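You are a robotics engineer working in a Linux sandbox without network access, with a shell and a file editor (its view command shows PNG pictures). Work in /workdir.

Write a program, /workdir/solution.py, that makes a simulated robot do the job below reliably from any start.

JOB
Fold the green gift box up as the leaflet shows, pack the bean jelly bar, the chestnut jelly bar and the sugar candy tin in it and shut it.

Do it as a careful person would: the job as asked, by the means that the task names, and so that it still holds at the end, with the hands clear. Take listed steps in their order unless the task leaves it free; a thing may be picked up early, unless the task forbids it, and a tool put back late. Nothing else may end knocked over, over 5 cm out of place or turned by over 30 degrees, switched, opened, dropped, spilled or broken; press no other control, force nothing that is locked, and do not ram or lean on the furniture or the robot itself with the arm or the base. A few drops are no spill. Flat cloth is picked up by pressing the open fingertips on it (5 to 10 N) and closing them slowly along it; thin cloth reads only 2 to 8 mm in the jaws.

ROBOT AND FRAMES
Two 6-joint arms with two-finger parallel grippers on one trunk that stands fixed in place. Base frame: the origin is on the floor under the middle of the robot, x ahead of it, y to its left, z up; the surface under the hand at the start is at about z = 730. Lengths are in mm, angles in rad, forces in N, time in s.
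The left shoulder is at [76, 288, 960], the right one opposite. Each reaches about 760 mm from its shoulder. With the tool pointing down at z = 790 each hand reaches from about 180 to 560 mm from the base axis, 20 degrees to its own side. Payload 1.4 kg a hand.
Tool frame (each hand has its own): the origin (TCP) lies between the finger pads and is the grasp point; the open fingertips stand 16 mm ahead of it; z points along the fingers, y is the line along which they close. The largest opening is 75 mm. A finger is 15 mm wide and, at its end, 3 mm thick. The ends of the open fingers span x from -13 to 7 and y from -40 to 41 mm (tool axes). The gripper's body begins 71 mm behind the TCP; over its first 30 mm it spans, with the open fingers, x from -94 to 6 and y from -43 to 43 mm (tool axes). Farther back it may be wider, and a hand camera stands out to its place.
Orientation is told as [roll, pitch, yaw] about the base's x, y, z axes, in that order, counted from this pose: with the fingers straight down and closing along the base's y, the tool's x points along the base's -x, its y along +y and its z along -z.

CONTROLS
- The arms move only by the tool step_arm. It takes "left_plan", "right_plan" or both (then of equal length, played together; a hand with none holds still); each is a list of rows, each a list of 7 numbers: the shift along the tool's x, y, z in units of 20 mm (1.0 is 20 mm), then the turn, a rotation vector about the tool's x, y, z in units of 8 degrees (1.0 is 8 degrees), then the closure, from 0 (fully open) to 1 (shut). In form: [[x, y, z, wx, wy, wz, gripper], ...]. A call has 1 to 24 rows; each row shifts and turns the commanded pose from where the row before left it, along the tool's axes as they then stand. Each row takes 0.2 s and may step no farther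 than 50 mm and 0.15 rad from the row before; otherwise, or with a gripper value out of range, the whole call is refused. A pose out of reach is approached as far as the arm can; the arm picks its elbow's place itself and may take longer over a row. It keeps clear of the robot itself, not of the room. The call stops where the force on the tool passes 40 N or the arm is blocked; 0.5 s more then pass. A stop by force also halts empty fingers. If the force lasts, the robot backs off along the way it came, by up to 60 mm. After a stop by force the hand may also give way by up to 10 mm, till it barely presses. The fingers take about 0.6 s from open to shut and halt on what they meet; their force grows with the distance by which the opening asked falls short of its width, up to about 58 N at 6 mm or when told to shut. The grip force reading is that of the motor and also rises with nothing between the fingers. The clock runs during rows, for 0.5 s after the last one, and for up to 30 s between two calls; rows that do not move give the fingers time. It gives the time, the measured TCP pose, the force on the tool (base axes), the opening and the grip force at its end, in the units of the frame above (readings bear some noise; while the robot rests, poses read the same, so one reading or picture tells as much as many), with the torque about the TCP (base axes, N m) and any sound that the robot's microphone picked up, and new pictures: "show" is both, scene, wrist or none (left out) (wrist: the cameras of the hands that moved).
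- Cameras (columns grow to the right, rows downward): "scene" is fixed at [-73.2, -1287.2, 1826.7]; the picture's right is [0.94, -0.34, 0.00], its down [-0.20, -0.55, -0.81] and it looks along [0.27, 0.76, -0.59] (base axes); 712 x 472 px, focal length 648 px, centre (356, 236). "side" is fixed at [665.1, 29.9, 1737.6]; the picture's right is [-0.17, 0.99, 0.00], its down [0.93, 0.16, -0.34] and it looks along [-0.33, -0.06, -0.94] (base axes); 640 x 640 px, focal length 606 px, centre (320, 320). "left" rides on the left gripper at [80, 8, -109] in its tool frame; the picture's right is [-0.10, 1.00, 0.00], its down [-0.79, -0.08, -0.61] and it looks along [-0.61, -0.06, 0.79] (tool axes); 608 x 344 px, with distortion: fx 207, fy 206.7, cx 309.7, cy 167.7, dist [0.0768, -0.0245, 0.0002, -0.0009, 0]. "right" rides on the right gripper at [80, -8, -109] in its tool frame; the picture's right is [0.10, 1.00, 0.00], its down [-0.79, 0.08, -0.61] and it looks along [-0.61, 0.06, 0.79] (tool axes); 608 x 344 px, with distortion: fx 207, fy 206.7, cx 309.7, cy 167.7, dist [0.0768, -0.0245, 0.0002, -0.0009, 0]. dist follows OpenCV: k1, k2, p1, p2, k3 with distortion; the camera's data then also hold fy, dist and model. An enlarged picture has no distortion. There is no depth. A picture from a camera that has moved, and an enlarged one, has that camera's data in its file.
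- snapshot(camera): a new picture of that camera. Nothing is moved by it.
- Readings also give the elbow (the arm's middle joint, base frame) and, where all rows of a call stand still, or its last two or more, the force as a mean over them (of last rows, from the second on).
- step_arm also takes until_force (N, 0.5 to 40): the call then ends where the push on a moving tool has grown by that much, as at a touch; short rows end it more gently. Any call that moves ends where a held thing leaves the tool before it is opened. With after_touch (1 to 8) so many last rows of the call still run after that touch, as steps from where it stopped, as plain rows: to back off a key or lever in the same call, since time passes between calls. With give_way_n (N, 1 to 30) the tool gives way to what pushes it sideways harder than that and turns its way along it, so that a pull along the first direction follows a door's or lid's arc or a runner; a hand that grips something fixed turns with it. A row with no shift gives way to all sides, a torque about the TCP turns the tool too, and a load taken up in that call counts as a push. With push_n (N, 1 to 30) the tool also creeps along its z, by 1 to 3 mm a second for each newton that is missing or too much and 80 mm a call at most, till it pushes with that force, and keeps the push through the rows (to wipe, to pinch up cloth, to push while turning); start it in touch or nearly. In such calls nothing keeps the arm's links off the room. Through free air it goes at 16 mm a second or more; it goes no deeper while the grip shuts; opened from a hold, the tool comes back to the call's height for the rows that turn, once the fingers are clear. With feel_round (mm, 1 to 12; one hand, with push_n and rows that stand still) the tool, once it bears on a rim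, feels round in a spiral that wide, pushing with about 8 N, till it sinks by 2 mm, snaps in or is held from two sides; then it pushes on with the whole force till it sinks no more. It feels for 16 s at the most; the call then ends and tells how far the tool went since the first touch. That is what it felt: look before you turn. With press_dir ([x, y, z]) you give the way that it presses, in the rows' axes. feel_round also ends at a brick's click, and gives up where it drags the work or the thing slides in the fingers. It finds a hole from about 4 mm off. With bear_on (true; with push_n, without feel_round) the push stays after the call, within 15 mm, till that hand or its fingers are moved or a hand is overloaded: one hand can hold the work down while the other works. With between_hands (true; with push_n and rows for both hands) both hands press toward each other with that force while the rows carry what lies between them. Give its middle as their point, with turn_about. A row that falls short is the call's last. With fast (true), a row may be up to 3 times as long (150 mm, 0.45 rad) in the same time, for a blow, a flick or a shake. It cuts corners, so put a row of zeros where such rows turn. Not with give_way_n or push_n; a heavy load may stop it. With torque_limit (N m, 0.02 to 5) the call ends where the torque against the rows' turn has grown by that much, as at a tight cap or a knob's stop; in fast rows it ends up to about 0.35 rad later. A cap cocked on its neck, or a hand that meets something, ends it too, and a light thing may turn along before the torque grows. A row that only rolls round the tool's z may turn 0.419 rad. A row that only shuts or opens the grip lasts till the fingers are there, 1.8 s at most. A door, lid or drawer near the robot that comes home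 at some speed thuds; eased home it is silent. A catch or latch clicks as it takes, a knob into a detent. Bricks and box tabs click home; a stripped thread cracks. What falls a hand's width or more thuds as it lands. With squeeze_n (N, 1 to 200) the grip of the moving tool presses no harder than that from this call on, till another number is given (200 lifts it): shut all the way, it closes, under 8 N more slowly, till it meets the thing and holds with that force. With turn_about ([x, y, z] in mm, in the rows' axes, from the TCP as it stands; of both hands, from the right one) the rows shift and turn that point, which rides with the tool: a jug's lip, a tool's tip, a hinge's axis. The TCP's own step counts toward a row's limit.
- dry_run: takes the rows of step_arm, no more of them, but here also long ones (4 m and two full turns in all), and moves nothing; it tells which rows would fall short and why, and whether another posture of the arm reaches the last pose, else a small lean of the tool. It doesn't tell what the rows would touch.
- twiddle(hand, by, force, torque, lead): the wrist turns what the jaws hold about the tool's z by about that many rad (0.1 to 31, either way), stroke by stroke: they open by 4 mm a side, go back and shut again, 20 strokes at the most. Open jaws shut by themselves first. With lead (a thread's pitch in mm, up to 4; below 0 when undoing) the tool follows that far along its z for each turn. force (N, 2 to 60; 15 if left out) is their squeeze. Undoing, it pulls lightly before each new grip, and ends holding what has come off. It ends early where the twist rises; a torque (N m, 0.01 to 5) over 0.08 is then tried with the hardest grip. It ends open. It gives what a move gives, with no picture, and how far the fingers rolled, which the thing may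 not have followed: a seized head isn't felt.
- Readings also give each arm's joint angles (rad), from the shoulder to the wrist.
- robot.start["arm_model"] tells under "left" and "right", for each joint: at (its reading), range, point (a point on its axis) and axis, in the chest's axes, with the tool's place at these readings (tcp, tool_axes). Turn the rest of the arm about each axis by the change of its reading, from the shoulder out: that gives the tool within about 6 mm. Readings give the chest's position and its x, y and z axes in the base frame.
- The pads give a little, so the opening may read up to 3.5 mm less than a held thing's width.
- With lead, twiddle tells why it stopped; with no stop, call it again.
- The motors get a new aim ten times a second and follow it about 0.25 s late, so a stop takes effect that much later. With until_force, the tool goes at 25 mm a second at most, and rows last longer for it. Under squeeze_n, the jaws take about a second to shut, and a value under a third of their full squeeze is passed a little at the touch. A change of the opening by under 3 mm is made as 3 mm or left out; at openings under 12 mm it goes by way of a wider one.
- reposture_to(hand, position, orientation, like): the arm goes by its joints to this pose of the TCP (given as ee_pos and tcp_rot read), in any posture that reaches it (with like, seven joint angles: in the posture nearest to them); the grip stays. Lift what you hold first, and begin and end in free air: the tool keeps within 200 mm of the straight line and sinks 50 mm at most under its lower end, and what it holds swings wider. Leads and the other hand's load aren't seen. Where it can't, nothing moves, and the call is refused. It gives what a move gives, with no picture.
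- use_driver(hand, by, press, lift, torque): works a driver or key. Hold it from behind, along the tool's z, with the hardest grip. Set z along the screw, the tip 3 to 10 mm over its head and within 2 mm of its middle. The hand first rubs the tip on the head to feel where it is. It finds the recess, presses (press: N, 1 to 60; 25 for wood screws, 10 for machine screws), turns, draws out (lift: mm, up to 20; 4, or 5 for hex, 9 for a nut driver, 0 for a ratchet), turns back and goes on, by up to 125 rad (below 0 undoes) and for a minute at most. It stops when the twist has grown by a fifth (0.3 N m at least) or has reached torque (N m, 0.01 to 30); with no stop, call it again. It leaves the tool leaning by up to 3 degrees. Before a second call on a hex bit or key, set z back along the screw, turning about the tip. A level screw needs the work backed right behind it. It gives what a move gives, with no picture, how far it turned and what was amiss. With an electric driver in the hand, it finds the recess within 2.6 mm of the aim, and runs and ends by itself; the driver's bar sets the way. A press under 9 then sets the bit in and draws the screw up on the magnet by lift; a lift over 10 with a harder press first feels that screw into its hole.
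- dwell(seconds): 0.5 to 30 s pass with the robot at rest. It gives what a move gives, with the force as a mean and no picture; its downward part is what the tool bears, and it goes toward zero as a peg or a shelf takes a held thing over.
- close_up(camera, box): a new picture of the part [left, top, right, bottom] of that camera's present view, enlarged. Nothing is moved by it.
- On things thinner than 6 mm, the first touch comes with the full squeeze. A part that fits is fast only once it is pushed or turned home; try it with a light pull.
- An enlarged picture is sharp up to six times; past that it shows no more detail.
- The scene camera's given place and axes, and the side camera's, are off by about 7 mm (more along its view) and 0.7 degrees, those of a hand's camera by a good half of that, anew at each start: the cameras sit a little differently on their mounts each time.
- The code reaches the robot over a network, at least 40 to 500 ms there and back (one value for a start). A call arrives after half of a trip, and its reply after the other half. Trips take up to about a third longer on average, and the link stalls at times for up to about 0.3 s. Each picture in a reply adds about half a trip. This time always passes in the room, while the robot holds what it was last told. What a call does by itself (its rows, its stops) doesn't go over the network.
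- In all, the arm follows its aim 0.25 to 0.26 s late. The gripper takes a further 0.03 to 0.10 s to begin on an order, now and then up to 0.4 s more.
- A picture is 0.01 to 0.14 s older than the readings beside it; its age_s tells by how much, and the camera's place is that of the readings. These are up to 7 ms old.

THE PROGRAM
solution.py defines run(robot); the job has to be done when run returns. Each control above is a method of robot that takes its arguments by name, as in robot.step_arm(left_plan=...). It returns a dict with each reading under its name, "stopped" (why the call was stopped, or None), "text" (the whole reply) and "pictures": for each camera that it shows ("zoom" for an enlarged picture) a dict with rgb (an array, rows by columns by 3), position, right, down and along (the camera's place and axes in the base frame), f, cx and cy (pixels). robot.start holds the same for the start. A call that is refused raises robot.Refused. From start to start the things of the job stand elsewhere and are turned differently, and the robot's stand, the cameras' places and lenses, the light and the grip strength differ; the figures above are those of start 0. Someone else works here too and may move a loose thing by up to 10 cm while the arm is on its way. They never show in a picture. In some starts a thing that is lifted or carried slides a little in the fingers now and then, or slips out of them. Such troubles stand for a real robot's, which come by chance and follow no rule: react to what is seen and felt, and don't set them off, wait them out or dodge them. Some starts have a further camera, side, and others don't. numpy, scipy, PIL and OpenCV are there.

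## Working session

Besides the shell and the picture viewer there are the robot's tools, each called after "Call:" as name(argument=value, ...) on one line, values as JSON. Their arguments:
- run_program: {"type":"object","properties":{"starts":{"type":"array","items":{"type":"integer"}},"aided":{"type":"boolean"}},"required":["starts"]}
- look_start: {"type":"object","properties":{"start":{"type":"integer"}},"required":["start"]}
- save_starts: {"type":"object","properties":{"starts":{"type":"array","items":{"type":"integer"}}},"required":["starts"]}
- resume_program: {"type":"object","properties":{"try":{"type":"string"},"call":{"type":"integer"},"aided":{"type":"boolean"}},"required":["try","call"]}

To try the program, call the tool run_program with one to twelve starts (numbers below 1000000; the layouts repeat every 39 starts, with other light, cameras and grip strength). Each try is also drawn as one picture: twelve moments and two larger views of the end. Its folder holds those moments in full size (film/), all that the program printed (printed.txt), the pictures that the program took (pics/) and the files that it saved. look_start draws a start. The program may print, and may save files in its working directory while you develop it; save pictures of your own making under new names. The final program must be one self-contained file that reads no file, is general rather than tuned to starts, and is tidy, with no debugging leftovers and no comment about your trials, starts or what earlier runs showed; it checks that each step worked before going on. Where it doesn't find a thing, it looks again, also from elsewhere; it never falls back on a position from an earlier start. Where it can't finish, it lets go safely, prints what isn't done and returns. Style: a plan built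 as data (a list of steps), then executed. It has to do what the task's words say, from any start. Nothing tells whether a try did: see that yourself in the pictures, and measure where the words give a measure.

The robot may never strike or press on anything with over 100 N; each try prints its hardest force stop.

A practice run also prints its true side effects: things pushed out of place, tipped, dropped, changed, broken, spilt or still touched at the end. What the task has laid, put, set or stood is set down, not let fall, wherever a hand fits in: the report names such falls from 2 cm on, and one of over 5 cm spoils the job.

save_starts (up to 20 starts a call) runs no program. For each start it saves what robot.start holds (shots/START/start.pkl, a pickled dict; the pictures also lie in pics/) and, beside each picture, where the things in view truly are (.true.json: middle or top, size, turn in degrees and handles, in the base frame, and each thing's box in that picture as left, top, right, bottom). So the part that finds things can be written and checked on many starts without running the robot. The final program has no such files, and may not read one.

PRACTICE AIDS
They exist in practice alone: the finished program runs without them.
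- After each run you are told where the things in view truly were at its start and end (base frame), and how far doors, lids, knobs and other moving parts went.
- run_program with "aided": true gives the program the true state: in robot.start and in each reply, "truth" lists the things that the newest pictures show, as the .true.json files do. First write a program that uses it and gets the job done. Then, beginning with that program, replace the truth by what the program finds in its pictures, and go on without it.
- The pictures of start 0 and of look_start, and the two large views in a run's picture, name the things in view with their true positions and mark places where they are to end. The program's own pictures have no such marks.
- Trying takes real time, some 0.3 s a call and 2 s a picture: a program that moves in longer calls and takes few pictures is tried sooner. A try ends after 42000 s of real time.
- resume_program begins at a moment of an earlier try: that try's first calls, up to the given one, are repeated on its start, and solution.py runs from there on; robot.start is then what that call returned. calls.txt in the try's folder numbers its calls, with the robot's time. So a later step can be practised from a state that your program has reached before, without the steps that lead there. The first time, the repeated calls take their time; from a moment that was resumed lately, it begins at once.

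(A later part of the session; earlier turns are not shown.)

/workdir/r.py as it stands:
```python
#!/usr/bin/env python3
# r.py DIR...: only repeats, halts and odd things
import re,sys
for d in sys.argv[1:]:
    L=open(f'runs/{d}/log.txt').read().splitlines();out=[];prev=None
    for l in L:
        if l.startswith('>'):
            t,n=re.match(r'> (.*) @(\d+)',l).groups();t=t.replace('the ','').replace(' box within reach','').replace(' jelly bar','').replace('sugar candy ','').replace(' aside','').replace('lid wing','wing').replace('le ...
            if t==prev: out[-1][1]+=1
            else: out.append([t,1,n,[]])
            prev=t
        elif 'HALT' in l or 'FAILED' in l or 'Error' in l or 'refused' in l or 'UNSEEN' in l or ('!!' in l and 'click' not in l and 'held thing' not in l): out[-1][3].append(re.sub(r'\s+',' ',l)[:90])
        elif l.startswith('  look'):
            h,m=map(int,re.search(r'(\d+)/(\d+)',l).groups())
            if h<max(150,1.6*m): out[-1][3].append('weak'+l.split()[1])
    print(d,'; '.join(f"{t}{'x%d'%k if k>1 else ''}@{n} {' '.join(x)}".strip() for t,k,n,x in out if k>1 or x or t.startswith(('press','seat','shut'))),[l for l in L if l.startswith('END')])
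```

Call:
run_program(starts=[100,118,120,121,124,127,128,130], aided=true)

```text
start 100: the program ran to its end; ended at 1326 s after 595 calls; force stops 0; side effects: none; picture: runs/092_start100/film.png
truly, at the start (base frame, mm): green gift box middle [313.0, -114.0, 731.0], turned -110.0 degrees; bean jelly bar middle [408.0, 239.0, 739.0], turned 66.0 degrees; green gift box inside top [315.0, -115.0, 733.0], turned -110.0 degrees; chestnut jelly bar middle [461.0, 117.0, 739.0], turned -116.0 degrees; sugar candy tin middle [359.0, -373.0, 739.0], turned -170.0 degrees; green gift box left front ear middle [272.0, 10.0, 731.0], turned to -0.0 degrees (shut 90.0, open 0.0); green gift box left side middle [348.0, -18.0, 731.0], turned to 0.0 degrees (shut 90.0, open 0.0); green gift box wall top middle [216.0, -79.0, 731.0], turned to -0.0 degrees (shut 90.0, open 0.0); green gift box inner wall middle [194.0, -71.0, 731.0], turned to -0.0 degrees (shut 90.0, open 0.0); green gift box front wall middle [238.0, -87.0, 731.0], turned to -0.0 degrees (shut 90.0, open 0.0); green gift box right side middle [278.0, -210.0, 731.0], turned to 0.0 degrees (shut 90.0, open 0.0); green gift box right front ear middle [202.0, -182.0, 731.0], turned to -0.0 degrees (shut 90.0, open 0.0); green gift box right back ear middle [353.0, -237.0, 731.0], turned to 0.0 degrees (shut 90.0, open 0.0); green gift box left back ear middle [422.0, -45.0, 731.0], turned to 0.0 degrees (shut 90.0, open 0.0); green gift box back wall middle [388.0, -141.0, 731.0], turned to -0.0 degrees (shut 90.0, open 0.0); green gift box right lid wing middle [429.0, -254.0, 731.0], turned to 0.0 degrees (shut 90.0, open 0.0)
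truly, at the end (base frame, mm): green gift box middle [423.0, 95.0, 731.0], turned 168.0 degrees; green gift box inside top [423.0, 93.0, 733.0], turned 168.0 degrees; sugar candy tin middle [384.0, 99.0, 742.0], turned -165.0 degrees; green gift box wall top middle [434.0, 150.0, 772.0], turned to 90.9 degrees (shut 90.0, open 0.0); green gift box lid middle [421.0, 88.0, 772.0], turned to 93.1 degrees (shut 90.0, open 0.0); green gift box lid flap middle [433.0, 142.0, 756.0], turned to 86.1 degrees (shut 90.0, open 0.0); green gift box right front ear middle [380.0, 161.0, 752.0], turned to 89.5 degrees (shut 90.0, open 0.0); green gift box inner wall middle [434.0, 146.0, 752.0], turned to 88.2 degrees (shut 90.0, open 0.0); green gift box front wall middle [435.0, 153.0, 752.0], turned to 89.3 degrees (shut 90.0, open 0.0); green gift box left back ear middle [468.0, 28.0, 752.0], turned to 89.3 degrees (shut 90.0, open 0.0); green gift box back wall middle [411.0, 36.0, 752.0], turned to 86.9 degrees (shut 90.0, open 0.0); green gift box right lid wing middle [348.0, 106.0, 758.0], turned to 95.2 degrees (shut 90.0, open 0.0); green gift box right side middle [343.0, 112.0, 752.0], turned to 89.3 degrees (shut 90.0, open 0.0); green gift box left front ear middle [489.0, 138.0, 752.0], turned to 89.5 degrees (shut 90.0, open 0.0); green gift box right back ear middle [354.0, 52.0, 752.0], turned to 89.3 degrees (shut 90.0, open 0.0); green gift box left lid wing middle [497.0, 75.0, 758.0], turned to 92.1 degrees (shut 90.0, open 0.0)
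truly, parts that move: green gift box left front ear turns from 90 (shut) to 0 (open) degrees: -0 at the start, -12.9 to 149.6 on the way, 89.5 at the end; green gift box left side turns from 90 (shut) to 0 (open) degrees: 0 at the start, 0 to 140.4 on the way, 90.3 at the end; green gift box wall top turns from 90 (shut) to 0 (open) degrees: -0 at the start, -0 to 97.7 on the way, 90.9 at the end; green gift box inner wall turns from 90 (shut) to 0 (open) degrees: -0 at the start, -0 to 110.1 on the way, 88.2 at the end; green gift box front wall turns from 90 (shut) to 0 (open) degrees: -0 at the start, -0 to 90.6 on the way, 89.3 at the end; green gift box right side turns from 90 (shut) to 0 (open) degrees: 0 at the start, -0.1 to 144.3 on the way, 89.3 at the end; green gift box right front ear turns from 90 (shut) to 0 (open) degrees: -0 at the start, -23.6 to 147.4 on the way, 89.5 at the end; green gift box right back ear turns from 90 (shut) to 0 (open) degrees: 0 at the start, -23.5 to 158.1 on the way, 89.3 at the end

start 118: the program ran to its end; ended at 1230 s after 582 calls; force stops 0; side effects: none; picture: runs/092_start118/film.png
truly, at the start (base frame, mm): green gift box middle [349.0, 48.0, 731.0], turned -92.0 degrees; bean jelly bar middle [313.0, 372.0, 739.0], turned -154.0 degrees; green gift box inside top [351.0, 48.0, 733.0], turned -92.0 degrees; chestnut jelly bar middle [470.0, 312.0, 739.0], turned 45.0 degrees; sugar candy tin middle [371.0, -162.0, 739.0], turned -66.0 degrees; green gift box right front ear middle [265.0, -51.0, 731.0], turned to -0.0 degrees (shut 90.0, open 0.0); green gift box front wall middle [269.0, 51.0, 731.0], turned to -0.0 degrees (shut 90.0, open 0.0); green gift box right side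 middle [346.0, -54.0, 731.0], turned to 0.0 degrees (shut 90.0, open 0.0); green gift box wall top middle [245.0, 51.0, 731.0], turned to -0.0 degrees (shut 90.0, open 0.0); green gift box inner wall middle [222.0, 52.0, 731.0], turned to 0.0 degrees (shut 90.0, open 0.0); green gift box left side middle [352.0, 151.0, 731.0], turned to 0.0 degrees (shut 90.0, open 0.0); green gift box left back ear middle [431.0, 148.0, 731.0], turned to 0.0 degrees (shut 90.0, open 0.0); green gift box left front ear middle [270.0, 153.0, 731.0], turned to -0.0 degrees (shut 90.0, open 0.0); green gift box right back ear middle [425.0, -55.0, 731.0], turned to 0.0 degrees (shut 90.0, open 0.0); green gift box back wall middle [429.0, 46.0, 731.0], turned to -0.0 degrees (shut 90.0, open 0.0); green gift box left lid wing middle [508.0, 136.0, 731.0], turned to 0.0 degrees (shut 90.0, open 0.0)
truly, at the end (base frame, mm): green gift box middle [419.0, 92.0, 731.0], turned 167.0 degrees; bean jelly bar middle [436.0, 60.0, 742.0], turned 166.0 degrees; green gift box inside top [418.0, 91.0, 733.0], turned 167.0 degrees; chestnut jelly bar middle [449.0, 99.0, 742.0], turned -14.0 degrees; sugar candy tin middle [379.0, 94.0, 742.0], turned -60.0 degrees; green gift box wall top middle [432.0, 147.0, 773.0], turned to 86.7 degrees (shut 90.0, open 0.0); green gift box lid middle [417.0, 85.0, 773.0], turned to 92.9 degrees (shut 90.0, open 0.0); green gift box lid flap middle [430.0, 139.0, 757.0], turned to 86.4 degrees (shut 90.0, open 0.0); green gift box inner wall middle [431.0, 143.0, 753.0], turned to 92.2 degrees (shut 90.0, open 0.0); green gift box front wall middle [433.0, 150.0, 752.0], turned to 89.3 degrees (shut 90.0, open 0.0); green gift box left back ear middle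 [463.0, 24.0, 752.0], turned to 89.2 degrees (shut 90.0, open 0.0); green gift box back wall middle [405.0, 34.0, 752.0], turned to 86.9 degrees (shut 90.0, open 0.0); green gift box right lid wing middle [344.0, 106.0, 758.0], turned to 94.6 degrees (shut 90.0, open 0.0); green gift box right side middle [339.0, 111.0, 752.0], turned to 89.0 degrees (shut 90.0, open 0.0); green gift box left front ear middle [486.0, 134.0, 752.0], turned to 89.5 degrees (shut 90.0, open 0.0); green gift box left lid wing middle [492.0, 70.0, 758.0], turned to 93.6 degrees (shut 90.0, open 0.0)
truly, parts that move: green gift box right front ear turns from 90 (shut) to 0 (open) degrees: -0 at the start, -20.4 to 147.9 on the way, 89.5 at the end; green gift box front wall turns from 90 (shut) to 0 (open) degrees: -0 at the start, -0 to 90.6 on the way, 89.3 at the end; green gift box right side turns from 90 (shut) to 0 (open) degrees: 0 at the start, -0.1 to 143.1 on the way, 89 at the end; green gift box wall top turns from 90 (shut) to 0 (open) degrees: -0 at the start, -0 to 97.1 on the way, 86.7 at the end; green gift box inner wall turns from 90 (shut) to 0 (open) degrees: 0 at the start, 0 to 109.7 on the way, 92.2 at the end; green gift box left side turns from 90 (shut) to 0 (open) degrees: 0 at the start, 0 to 139.9 on the way, 89 at the end; green gift box left back ear turns from 90 (shut) to 0 (open) degrees: 0 at the start, -11.8 to 156 on the way, 89.2 at the end; green gift box left front ear turns from 90 (shut) to 0 (open) degrees: -0 at the start, -11.8 to 149 on the way, 89.5 at the end

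start 120: the program ran to its end; ended at 1311 s after 541 calls; force stops 0; side effects: none; picture: runs/092_start120/film.png
truly, at the start (base frame, mm): green gift box middle [473.0, 74.0, 731.0], turned -113.0 degrees; bean jelly bar middle [447.0, 256.0, 739.0], turned -31.0 degrees; green gift box inside top [474.0, 73.0, 733.0], turned -113.0 degrees; chestnut jelly bar middle [573.0, 283.0, 739.0], turned 90.0 degrees; sugar candy tin middle [448.0, -105.0, 739.0], turned 163.0 degrees; green gift box left front ear middle [438.0, 200.0, 731.0], turned to -0.0 degrees (shut 90.0, open 0.0); green gift box right front ear middle [358.0, 12.0, 731.0], turned to -0.0 degrees (shut 90.0, open 0.0); green gift box inner wall middle [356.0, 124.0, 731.0], turned to 0.0 degrees (shut 90.0, open 0.0); green gift box wall top middle [377.0, 115.0, 731.0], turned to -0.0 degrees (shut 90.0, open 0.0); green gift box front wall middle [399.0, 105.0, 731.0], turned to -0.0 degrees (shut 90.0, open 0.0); green gift box right side middle [433.0, -20.0, 731.0], turned to 0.0 degrees (shut 90.0, open 0.0); green gift box left side middle [513.0, 168.0, 731.0], turned to 0.0 degrees (shut 90.0, open 0.0); green gift box right back ear middle [505.0, -51.0, 731.0], turned to 0.0 degrees (shut 90.0, open 0.0); green gift box left back ear middle [585.0, 136.0, 731.0], turned to 0.0 degrees (shut 90.0, open 0.0); green gift box back wall middle [546.0, 42.0, 731.0], turned to -0.0 degrees (shut 90.0, open 0.0); green gift box right lid wing middle [581.0, -72.0, 731.0], turned to 0.0 degrees (shut 90.0, open 0.0)
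truly, at the end (base frame, mm): green gift box middle [412.0, 95.0, 731.0], turned 167.0 degrees; bean jelly bar middle [432.0, 64.0, 742.0], turned -14.0 degrees; green gift box inside top [411.0, 93.0, 733.0], turned 167.0 degrees; chestnut jelly bar middle [441.0, 104.0, 742.0], turned -14.0 degrees; sugar candy tin middle [372.0, 98.0, 742.0], turned 169.0 degrees; green gift box wall top middle [424.0, 149.0, 772.0], turned to 94.5 degrees (shut 90.0, open 0.0); green gift box lid middle [410.0, 88.0, 772.0], turned to 93.2 degrees (shut 90.0, open 0.0); green gift box lid flap middle [422.0, 141.0, 756.0], turned to 86.1 degrees (shut 90.0, open 0.0); green gift box right front ear middle [370.0, 162.0, 752.0], turned to 89.5 degrees (shut 90.0, open 0.0); green gift box front wall middle [425.0, 152.0, 752.0], turned to 89.3 degrees (shut 90.0, open 0.0); green gift box inner wall middle [423.0, 146.0, 752.0], turned to 84.5 degrees (shut 90.0, open 0.0); green gift box left back ear middle [456.0, 27.0, 752.0], turned to 89.3 degrees (shut 90.0, open 0.0); green gift box back wall middle [398.0, 36.0, 752.0], turned to 86.9 degrees (shut 90.0, open 0.0); green gift box right lid wing middle [337.0, 107.0, 757.0], turned to 96.0 degrees (shut 90.0, open 0.0); green gift box right side middle [332.0, 113.0, 752.0], turned to 90.0 degrees (shut 90.0, open 0.0); green gift box left front ear middle [479.0, 137.0, 752.0], turned to 89.5 degrees (shut 90.0, open 0.0)
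truly, parts that move: green gift box left front ear turns from 90 (shut) to 0 (open) degrees: -0 at the start, -22.9 to 148.6 on the way, 89.5 at the end; green gift box right front ear turns from 90 (shut) to 0 (open) degrees: -0 at the start, -20.2 to 147.6 on the way, 89.5 at the end; green gift box inner wall turns from 90 (shut) to 0 (open) degrees: 0 at the start, 0 to 101.1 on the way, 84.5 at the end; green gift box wall top turns from 90 (shut) to 0 (open) degrees: -0 at the start, -0 to 96.9 on the way, 94.5 at the end; green gift box front wall turns from 90 (shut) to 0 (open) degrees: -0 at the start, -0 to 90 on the way, 89.3 at the end; green gift box right side turns from 90 (shut) to 0 (open) degrees: 0 at the start, -1 to 143.1 on the way, 90 at the end; green gift box left side turns from 90 (shut) to 0 (open) degrees: 0 at the start, 0 to 144.1 on the way, 89.8 at the end; green gift box right back ear turns from 90 (shut) to 0 (open) degrees: 0 at the start, -20.1 to 153.8 on the way, 89.3 at the end

start 121: the program ran to its end; ended at 1105 s after 500 calls; force stops 1, the hardest at 40 N; side effects: none; picture: runs/092_start121/film.png
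truly, at the start (base frame, mm): green gift box middle [463.0, -90.0, 731.0], turned 168.0 degrees; bean jelly bar middle [300.0, 18.0, 739.0], turned 117.0 degrees; green gift box inside top [462.0, -92.0, 733.0], turned 168.0 degrees; chestnut jelly bar middle [417.0, 242.0, 739.0], turned -51.0 degrees; sugar candy tin middle [275.0, -147.0, 739.0], turned 42.0 degrees; green gift box right back ear middle [346.0, -146.0, 731.0], turned to 0.0 degrees (shut 90.0, open 0.0); green gift box right lid wing middle [340.0, -225.0, 731.0], turned to 0.0 degrees (shut 90.0, open 0.0); green gift box right side middle [363.0, -69.0, 731.0], turned to 0.0 degrees (shut 90.0, open 0.0); green gift box right front ear middle [380.0, 10.0, 731.0], turned to -0.0 degrees (shut 90.0, open 0.0); green gift box back wall middle [446.0, -168.0, 731.0], turned to -0.0 degrees (shut 90.0, open 0.0); green gift box lid middle [430.0, -241.0, 731.0], turned to -0.0 degrees (shut 90.0, open 0.0); green gift box inner wall middle [489.0, 34.0, 731.0], turned to 0.0 degrees (shut 90.0, open 0.0); green gift box wall top middle [484.0, 11.0, 731.0], turned to -0.0 degrees (shut 90.0, open 0.0); green gift box lid flap middle [416.0, -310.0, 731.0], turned to 0.0 degrees (shut 90.0, open 0.0); green gift box front wall middle [479.0, -12.0, 731.0], turned to -0.0 degrees (shut 90.0, open 0.0); green gift box left back ear middle [546.0, -189.0, 731.0], turned to 0.0 degrees (shut 90.0, open 0.0)
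truly, at the end (base frame, mm): green gift box middle [395.0, 76.0, 732.0], turned -166.0 degrees; bean jelly bar middle [303.0, 320.0, 739.0], turned 180.0 degrees; green gift box inside top [395.0, 74.0, 733.0], turned -166.0 degrees; chestnut jelly bar middle [415.0, 351.0, 739.0], turned 0.0 degrees; sugar candy tin middle [309.0, 391.0, 739.0], turned -20.0 degrees; green gift box inner wall middle [378.0, 142.0, 780.0], turned to 76.5 degrees (shut 90.0, open 0.0); green gift box wall top middle [374.0, 159.0, 767.0], turned to 23.5 degrees (shut 90.0, open 0.0); green gift box front wall middle [377.0, 146.0, 748.0], turned to 52.2 degrees (shut 90.0, open 0.0); green gift box left front ear middle [437.0, 145.0, 754.0], turned to 86.9 degrees (shut 90.0, open 0.0); green gift box right front ear middle [325.0, 118.0, 753.0], turned to 85.6 degrees (shut 90.0, open 0.0); green gift box lid middle [433.0, -74.0, 732.0], turned to -0.1 degrees (shut 90.0, open 0.0); green gift box right back ear middle [351.0, 9.0, 754.0], turned to 93.6 degrees (shut 90.0, open 0.0); green gift box back wall middle [414.0, -1.0, 732.0], turned to -0.2 degrees (shut 90.0, open 0.0); green gift box left back ear middle [467.0, 37.0, 754.0], turned to 90.9 degrees (shut 90.0, open 0.0); green gift box left side middle [476.0, 96.0, 752.0], turned to 85.0 degrees (shut 90.0, open 0.0); green gift box right side middle [315.0, 56.0, 752.0], turned to 86.5 degrees (shut 90.0, open 0.0)
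truly, parts that move: green gift box right back ear turns from 90 (shut) to 0 (open) degrees: 0 at the start, -23 to 160.2 on the way, 93.6 at the end; green gift box right lid wing turns from 90 (shut) to 0 (open) degrees: 0 at the start, 0 to 8.4 on the way, 1.2 at the end; green gift box right side turns from 90 (shut) to 0 (open) degrees: 0 at the start, 0 to 144.1 on the way, 86.5 at the end; green gift box right front ear turns from 90 (shut) to 0 (open) degrees: -0 at the start, -23.1 to 145.3 on the way, 85.6 at the end; green gift box back wall turns from 90 (shut) to 0 (open) degrees: -0 at the start, -1.1 to 14.3 on the way, -0.2 at the end; green gift box lid turns from 90 (shut) to 0 (open) degrees: -0 at the start, -0.4 to 1.2 on the way, -0.1 at the end; green gift box inner wall turns from 90 (shut) to 0 (open) degrees: 0 at the start, -0.2 to 126.5 on the way, 76.5 at the end; green gift box wall top turns from 90 (shut) to 0 (open) degrees: -0 at the start, -3.8 to 97 on the way, 23.5 at the end
FAILED roll the front wall in

start 124: the program ran to its end; ended at 1293 s after 564 calls; force stops 0; side effects: none; picture: runs/092_start124/film.png
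truly, at the start (base frame, mm): green gift box middle [347.0, -119.0, 731.0], turned -110.0 degrees; bean jelly bar middle [508.0, 128.0, 739.0], turned 68.0 degrees; green gift box inside top [348.0, -120.0, 733.0], turned -110.0 degrees; chestnut jelly bar middle [278.0, 48.0, 739.0], turned -164.0 degrees; sugar candy tin middle [305.0, -313.0, 739.0], turned -144.0 degrees; green gift box right side middle [311.0, -215.0, 731.0], turned to 0.0 degrees (shut 90.0, open 0.0); green gift box left front ear middle [306.0, 4.0, 731.0], turned to -0.0 degrees (shut 90.0, open 0.0); green gift box right back ear middle [385.0, -242.0, 731.0], turned to 0.0 degrees (shut 90.0, open 0.0); green gift box left side middle [382.0, -24.0, 731.0], turned to 0.0 degrees (shut 90.0, open 0.0); green gift box right front ear middle [235.0, -187.0, 731.0], turned to -0.0 degrees (shut 90.0, open 0.0); green gift box right lid wing middle [462.0, -260.0, 731.0], turned to 0.0 degrees (shut 90.0, open 0.0); green gift box back wall middle [421.0, -147.0, 731.0], turned to -0.0 degrees (shut 90.0, open 0.0); green gift box front wall middle [272.0, -92.0, 731.0], turned to -0.0 degrees (shut 90.0, open 0.0); green gift box wall top middle [249.0, -83.0, 731.0], turned to -0.0 degrees (shut 90.0, open 0.0); green gift box inner wall middle [227.0, -75.0, 731.0], turned to 0.0 degrees (shut 90.0, open 0.0); green gift box left back ear middle [456.0, -51.0, 731.0], turned to 0.0 degrees (shut 90.0, open 0.0)
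truly, at the end (base frame, mm): green gift box middle [413.0, 96.0, 731.0], turned 167.0 degrees; bean jelly bar middle [433.0, 67.0, 742.0], turned -13.0 degrees; green gift box inside top [412.0, 94.0, 733.0], turned 167.0 degrees; chestnut jelly bar middle [442.0, 107.0, 742.0], turned 167.0 degrees; sugar candy tin middle [372.0, 101.0, 742.0], turned -167.0 degrees; green gift box wall top middle [425.0, 150.0, 773.0], turned to 87.4 degrees (shut 90.0, open 0.0); green gift box lid flap middle [423.0, 142.0, 756.0], turned to 86.3 degrees (shut 90.0, open 0.0); green gift box lid middle [411.0, 89.0, 773.0], turned to 93.0 degrees (shut 90.0, open 0.0); green gift box right front ear middle [370.0, 163.0, 752.0], turned to 89.5 degrees (shut 90.0, open 0.0); green gift box inner wall middle [424.0, 147.0, 753.0], turned to 91.6 degrees (shut 90.0, open 0.0); green gift box front wall middle [426.0, 154.0, 752.0], turned to 89.3 degrees (shut 90.0, open 0.0); green gift box left back ear middle [457.0, 28.0, 752.0], turned to 89.3 degrees (shut 90.0, open 0.0); green gift box right lid wing middle [338.0, 108.0, 758.0], turned to 96.4 degrees (shut 90.0, open 0.0); green gift box back wall middle [399.0, 37.0, 752.0], turned to 86.9 degrees (shut 90.0, open 0.0); green gift box right side middle [333.0, 114.0, 752.0], turned to 89.5 degrees (shut 90.0, open 0.0); green gift box left front ear middle [480.0, 138.0, 752.0], turned to 89.5 degrees (shut 90.0, open 0.0)
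truly, parts that move: green gift box right side turns from 90 (shut) to 0 (open) degrees: 0 at the start, -0.1 to 144.2 on the way, 89.5 at the end; green gift box left front ear turns from 90 (shut) to 0 (open) degrees: -0 at the start, -12.8 to 149.4 on the way, 89.5 at the end; green gift box right back ear turns from 90 (shut) to 0 (open) degrees: 0 at the start, -23.2 to 155 on the way, 89.2 at the end; green gift box left side turns from 90 (shut) to 0 (open) degrees: 0 at the start, 0 to 140.4 on the way, 89 at the end; green gift box right front ear turns from 90 (shut) to 0 (open) degrees: -0 at the start, -23.3 to 145.6 on the way, 89.5 at the end; green gift box right lid wing turns from 90 (shut) to 0 (open) degrees: 0 at the start, 0 to 163.3 on the way, 96.4 at the end; green gift box back wall turns from 90 (shut) to 0 (open) degrees: -0 at the start, -0.3 to 90.6 on the way, 86.9 at the end; green gift box front wall turns from 90 (shut) to 0 (open) degrees: -0 at the start, -0 to 90.6 on the way, 89.3 at the end

start 127: the program ran to its end; ended at 1233 s after 582 calls; force stops 0; side effects: none; picture: runs/092_start127/film.png
truly, at the start (base frame, mm): green gift box middle [486.0, 63.0, 731.0], turned 83.0 degrees; bean jelly bar middle [499.0, 284.0, 739.0], turned -82.0 degrees; green gift box inside top [484.0, 64.0, 733.0], turned 83.0 degrees; chestnut jelly bar middle [592.0, 258.0, 739.0], turned 74.0 degrees; sugar candy tin middle [509.0, -166.0, 739.0], turned 121.0 degrees; green gift box left lid wing middle [319.0, -9.0, 731.0], turned to 0.0 degrees (shut 90.0, open 0.0); green gift box left back ear middle [395.0, -28.0, 731.0], turned to 0.0 degrees (shut 90.0, open 0.0); green gift box lid flap middle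 [263.0, 91.0, 731.0], turned to -0.0 degrees (shut 90.0, open 0.0); green gift box lid middle [333.0, 82.0, 731.0], turned to -0.0 degrees (shut 90.0, open 0.0); green gift box back wall middle [407.0, 73.0, 731.0], turned to -0.0 degrees (shut 90.0, open 0.0); green gift box left side middle [474.0, -38.0, 731.0], turned to 0.0 degrees (shut 90.0, open 0.0); green gift box right lid wing middle [342.0, 174.0, 731.0], turned to 0.0 degrees (shut 90.0, open 0.0); green gift box right back ear middle [420.0, 174.0, 731.0], turned to 0.0 degrees (shut 90.0, open 0.0); green gift box left front ear middle [554.0, -48.0, 731.0], turned to -0.0 degrees (shut 90.0, open 0.0); green gift box right side middle [498.0, 165.0, 731.0], turned to -0.0 degrees (shut 90.0, open 0.0); green gift box front wall middle [565.0, 54.0, 731.0], turned to -0.0 degrees (shut 90.0, open 0.0)
truly, at the end (base frame, mm): green gift box middle [416.0, 107.0, 731.0], turned 167.0 degrees; bean jelly bar middle [435.0, 77.0, 742.0], turned -13.0 degrees; green gift box inside top [416.0, 105.0, 733.0], turned 167.0 degrees; chestnut jelly bar middle [444.0, 117.0, 742.0], turned -13.0 degrees; sugar candy tin middle [376.0, 112.0, 742.0], turned 149.0 degrees; green gift box wall top middle [429.0, 161.0, 772.0], turned to 94.3 degrees (shut 90.0, open 0.0); green gift box lid middle [414.0, 100.0, 772.0], turned to 93.2 degrees (shut 90.0, open 0.0); green gift box lid flap middle [427.0, 153.0, 756.0], turned to 86.1 degrees (shut 90.0, open 0.0); green gift box right front ear middle [375.0, 174.0, 752.0], turned to 89.5 degrees (shut 90.0, open 0.0); green gift box inner wall middle [428.0, 158.0, 752.0], turned to 84.7 degrees (shut 90.0, open 0.0); green gift box front wall middle [430.0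, 165.0, 752.0], turned to 89.3 degrees (shut 90.0, open 0.0); green gift box right lid wing middle [342.0, 120.0, 757.0], turned to 96.6 degrees (shut 90.0, open 0.0); green gift box right side middle [337.0, 126.0, 752.0], turned to 89.7 degrees (shut 90.0, open 0.0); green gift box left back ear middle [460.0, 39.0, 752.0], turned to 89.3 degrees (shut 90.0, open 0.0); green gift box back wall middle [402.0, 48.0, 752.0], turned to 86.9 degrees (shut 90.0, open 0.0); green gift box left front ear middle [483.0, 148.0, 752.0], turned to 89.5 degrees (shut 90.0, open 0.0)
truly, parts that move: green gift box left lid wing turns from 90 (shut) to 0 (open) degrees: 0 at the start, 0 to 169.4 on the way, 100.6 at the end; green gift box left back ear turns from 90 (shut) to 0 (open) degrees: 0 at the start, -12.1 to 143.3 on the way, 89.3 at the end; green gift box lid flap turns from 90 (shut) to 0 (open) degrees: -0 at the start, -0 to 120.9 on the way, 86.1 at the end; green gift box lid turns from 90 (shut) to 0 (open) degrees: -0 at the start, -1.8 to 93.2 on the way, 93.2 at the end; green gift box back wall turns from 90 (shut) to 0 (open) degrees: -0 at the start, -0.4 to 90.6 on the way, 86.9 at the end; green gift box left side turns from 90 (shut) to 0 (open) degrees: 0 at the start, 0 to 140.1 on the way, 89.8 at the end; green gift box right lid wing turns from 90 (shut) to 0 (open) degrees: 0 at the start, -4.8 to 163 on the way, 96.6 at the end; green gift box right back ear turns from 90 (shut) to 0 (open) degrees: 0 at the start, -14.1 to 161.2 on the way, 89.3 at the end

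start 128: the program ran to its end; ended at 1546 s after 684 calls; force stops 0; side effects: none; picture: runs/092_start128/film.png
truly, at the start (base frame, mm): green gift box middle [312.0, -97.0, 731.0], turned -72.0 degrees; bean jelly bar middle [414.0, 217.0, 739.0], turned -109.0 degrees; green gift box inside top [314.0, -96.0, 733.0], turned -72.0 degrees; chestnut jelly bar middle [215.0, 101.0, 739.0], turned -168.0 degrees; sugar candy tin middle [247.0, -330.0, 739.0], turned -138.0 degrees; green gift box left side middle [281.0, 1.0, 731.0], turned to 0.0 degrees (shut 90.0, open 0.0); green gift box left back ear middle [356.0, 25.0, 731.0], turned to 0.0 degrees (shut 90.0, open 0.0); green gift box left front ear middle [203.0, -24.0, 731.0], turned to -0.0 degrees (shut 90.0, open 0.0); green gift box right side middle [343.0, -194.0, 731.0], turned to 0.0 degrees (shut 90.0, open 0.0); green gift box front wall middle [236.0, -121.0, 731.0], turned to -0.0 degrees (shut 90.0, open 0.0); green gift box right front ear middle [266.0, -219.0, 731.0], turned to -0.0 degrees (shut 90.0, open 0.0); green gift box wall top middle [213.0, -128.0, 731.0], turned to -0.0 degrees (shut 90.0, open 0.0); green gift box inner wall middle [191.0, -136.0, 731.0], turned to 0.0 degrees (shut 90.0, open 0.0); green gift box right back ear middle [419.0, -169.0, 731.0], turned to 0.0 degrees (shut 90.0, open 0.0); green gift box back wall middle [388.0, -72.0, 731.0], turned to -0.0 degrees (shut 90.0, open 0.0); green gift box left lid wing middle [433.0, 39.0, 731.0], turned to 0.0 degrees (shut 90.0, open 0.0)
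truly, at the end (base frame, mm): green gift box middle [416.0, 96.0, 731.0], turned 168.0 degrees; bean jelly bar middle [370.0, 349.0, 739.0], turned 180.0 degrees; green gift box inside top [415.0, 94.0, 733.0], turned 168.0 degrees; chestnut jelly bar middle [290.0, 312.0, 739.0], turned -179.0 degrees; sugar candy tin middle [289.0, 390.0, 739.0], turned 162.0 degrees; green gift box wall top middle [427.0, 150.0, 773.0], turned to 89.2 degrees (shut 90.0, open 0.0); green gift box left lid wing middle [458.0, -68.0, 768.0], turned to 94.7 degrees (shut 90.0, open 0.0); green gift box right front ear middle [373.0, 162.0, 752.0], turned to 89.5 degrees (shut 90.0, open 0.0); green gift box inner wall middle [427.0, 147.0, 752.0], turned to 89.8 degrees (shut 90.0, open 0.0); green gift box front wall middle [428.0, 154.0, 752.0], turned to 89.3 degrees (shut 90.0, open 0.0); green gift box lid middle [384.0, -53.0, 753.0], turned to -0.1 degrees (shut 90.0, open 0.0); green gift box right side middle [336.0, 113.0, 752.0], turned to 89.9 degrees (shut 90.0, open 0.0); green gift box lid flap middle [370.0, -119.0, 770.0], turned to 0.1 degrees (shut 90.0, open 0.0); green gift box left back ear middle [462.0, 30.0, 752.0], turned to 92.1 degrees (shut 90.0, open 0.0); green gift box right lid wing middle [311.0, -36.0, 768.0], turned to 98.2 degrees (shut 90.0, open 0.0); green gift box back wall middle [399.0, 18.0, 736.0], turned to 13.4 degrees (shut 90.0, open 0.0)
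truly, parts that move: green gift box left side turns from 90 (shut) to 0 (open) degrees: 0 at the start, 0 to 140.7 on the way, 89 at the end; green gift box left back ear turns from 90 (shut) to 0 (open) degrees: 0 at the start, -13.5 to 156.9 on the way, 92.1 at the end; green gift box left front ear turns from 90 (shut) to 0 (open) degrees: -0 at the start, -13.6 to 148.7 on the way, 89.5 at the end; green gift box right side turns from 90 (shut) to 0 (open) degrees: 0 at the start, 0 to 145.3 on the way, 89.9 at the end; green gift box front wall turns from 90 (shut) to 0 (open) degrees: -0 at the start, -0 to 90.6 on the way, 89.3 at the end; green gift box right front ear turns from 90 (shut) to 0 (open) degrees: -0 at the start, -26.2 to 145.3 on the way, 89.5 at the end; green gift box wall top turns from 90 (shut) to 0 (open) degrees: -0 at the start, -0.1 to 89.3 on the way, 89.2 at the end; green gift box inner wall turns from 90 (shut) to 0 (open) degrees: 0 at the start, 0 to 108.6 on the way, 89.8 at the end
FAILED fold the lid flap

start 130: the program ran to its end; ended at 1235 s after 581 calls; force stops 0; side effects: none; picture: runs/092_start130/film.png
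truly, at the start (base frame, mm): green gift box middle [376.0, 131.0, 731.0], turned -117.0 degrees; bean jelly bar middle [386.0, 407.0, 739.0], turned 37.0 degrees; green gift box inside top [378.0, 131.0, 733.0], turned -117.0 degrees; chestnut jelly bar middle [319.0, 316.0, 739.0], turned 21.0 degrees; sugar candy tin middle [450.0, -87.0, 739.0], turned -8.0 degrees; green gift box left front ear middle [350.0, 259.0, 731.0], turned to -0.0 degrees (shut 90.0, open 0.0); green gift box inner wall middle [263.0, 189.0, 731.0], turned to 0.0 degrees (shut 90.0, open 0.0); green gift box wall top middle [284.0, 178.0, 731.0], turned to -0.0 degrees (shut 90.0, open 0.0); green gift box front wall middle [305.0, 167.0, 731.0], turned to -0.0 degrees (shut 90.0, open 0.0); green gift box left side middle [423.0, 223.0, 731.0], turned to 0.0 degrees (shut 90.0, open 0.0); green gift box right front ear middle [258.0, 77.0, 731.0], turned to -0.0 degrees (shut 90.0, open 0.0); green gift box left back ear middle [493.0, 187.0, 731.0], turned to 0.0 degrees (shut 90.0, open 0.0); green gift box back wall middle [448.0, 96.0, 731.0], turned to -0.0 degrees (shut 90.0, open 0.0); green gift box right side middle [330.0, 40.0, 731.0], turned to 0.0 degrees (shut 90.0, open 0.0); green gift box right lid wing middle [475.0, -21.0, 731.0], turned to 0.0 degrees (shut 90.0, open 0.0); green gift box left lid wing middle [558.0, 143.0, 731.0], turned to 0.0 degrees (shut 90.0, open 0.0)
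truly, at the end (base frame, mm): green gift box middle [421.0, 88.0, 731.0], turned 167.0 degrees; bean jelly bar middle [440.0, 58.0, 742.0], turned -14.0 degrees; green gift box inside top [421.0, 87.0, 733.0], turned 167.0 degrees; chestnut jelly bar middle [453.0, 98.0, 742.0], turned -14.0 degrees; sugar candy tin middle [380.0, 94.0, 742.0], turned -9.0 degrees; green gift box wall top middle [434.0, 143.0, 772.0], turned to 93.8 degrees (shut 90.0, open 0.0); green gift box lid middle [420.0, 81.0, 772.0], turned to 93.2 degrees (shut 90.0, open 0.0); green gift box lid flap middle [432.0, 135.0, 756.0], turned to 86.1 degrees (shut 90.0, open 0.0); green gift box right front ear middle [379.0, 155.0, 752.0], turned to 89.5 degrees (shut 90.0, open 0.0); green gift box front wall middle [434.0, 146.0, 752.0], turned to 89.3 degrees (shut 90.0, open 0.0); green gift box inner wall middle [433.0, 139.0, 752.0], turned to 85.2 degrees (shut 90.0, open 0.0); green gift box left back ear middle [465.0, 21.0, 752.0], turned to 89.3 degrees (shut 90.0, open 0.0); green gift box back wall middle [408.0, 30.0, 752.0], turned to 86.9 degrees (shut 90.0, open 0.0); green gift box right lid wing middle [346.0, 101.0, 757.0], turned to 95.1 degrees (shut 90.0, open 0.0); green gift box right side middle [342.0, 107.0, 752.0], turned to 90.0 degrees (shut 90.0, open 0.0); green gift box left front ear middle [488.0, 130.0, 752.0], turned to 89.5 degrees (shut 90.0, open 0.0)
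truly, parts that move: green gift box left front ear turns from 90 (shut) to 0 (open) degrees: -0 at the start, -12.6 to 151.1 on the way, 89.5 at the end; green gift box inner wall turns from 90 (shut) to 0 (open) degrees: 0 at the start, 0 to 108.4 on the way, 85.2 at the end; green gift box wall top turns from 90 (shut) to 0 (open) degrees: -0 at the start, -0 to 94.9 on the way, 93.8 at the end; green gift box front wall turns from 90 (shut) to 0 (open) degrees: -0 at the start, -0 to 90.6 on the way, 89.3 at the end; green gift box left side turns from 90 (shut) to 0 (open) degrees: 0 at the start, 0 to 140.3 on the way, 89.7 at the end; green gift box right front ear turns from 90 (shut) to 0 (open) degrees: -0 at the start, -18.9 to 146.5 on the way, 89.5 at the end; green gift box left back ear turns from 90 (shut) to 0 (open) degrees: 0 at the start, -12.6 to 156.6 on the way, 89.3 at the end; green gift box back wall turns from 90 (shut) to 0 (open) degrees: -0 at the start, -0.5 to 90.6 on the way, 86.9 at the end
```

```bash
cd /workdir && wc -l src/*.py && ./r.py $(ls runs | grep ^092)
```

```text
  106 src/a_geom.py
  146 src/b_arm.py
  113 src/c_blank.py
  321 src/d_vision.py
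  127 src/e_scene.py
  220 src/f_rig.py
  213 src/g_bench.py
  192 src/h_pack.py
  341 src/i_fold.py
  131 src/j_plan.py
 1910 total
092_start100 set tinx2@48; layx2@72; loosen Lsidex2@91; fold Rwingx2@329; shut box@454; press lid home@484 ['END @494 t1301']
092_start118 set chestnutx2@26  HALT 32 the chestnut jelly bar is not in the jaws; set tinx2@47; layx4@70; fold Rwingx2@311; shut box@439; press lid home@471 ['END @481 t1202']
092_start120 set tinx2@48; layx2@71; pack tinx2@378  HALT 385 stopped in row 9 (left hand): the held thing left the tool; the commanded pose i; shut box@409; press lid home@439 ['END @449 t1282']
092_start121 set tinx2@48; layx2@71; roll Fwall in@235  !! 252 stopped in row 11 (right hand): the arm was blocked; the commanded pose is now the  HALT 252 stopped in row 11 (right hand): the arm was blocked; the commanded pose is now t; roll Fwall in@365  !! 383 stopped in row 5 (right hand): the force on the tool passed its limit at 40 N (the; lay@403 FAILED roll the front wall in ['END @414 t1083']
092_start124 set tinx2@49; layx2@73; pack beanx2@359  HALT 365 the bean jelly bar is not in the jaws; shut box@423; press lid home@457 ['END @467 t1265']
092_start127 set tinx2@52; layx5@75; fold Lsidex2@131; pack chestnut@406 weak416; shut box@441; press lid home@473 ['END @483 t1206']
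092_start128 set tinx2@47; layx6@71; seat tabs@333; lay@547 FAILED fold the lid flap ['END @558 t1523']
092_start130 set tinx2@26; layx2@49; seat tabs@262; fold Rwingx2@316; shut box@442; press lid home@472 ['END @482 t1207']
```

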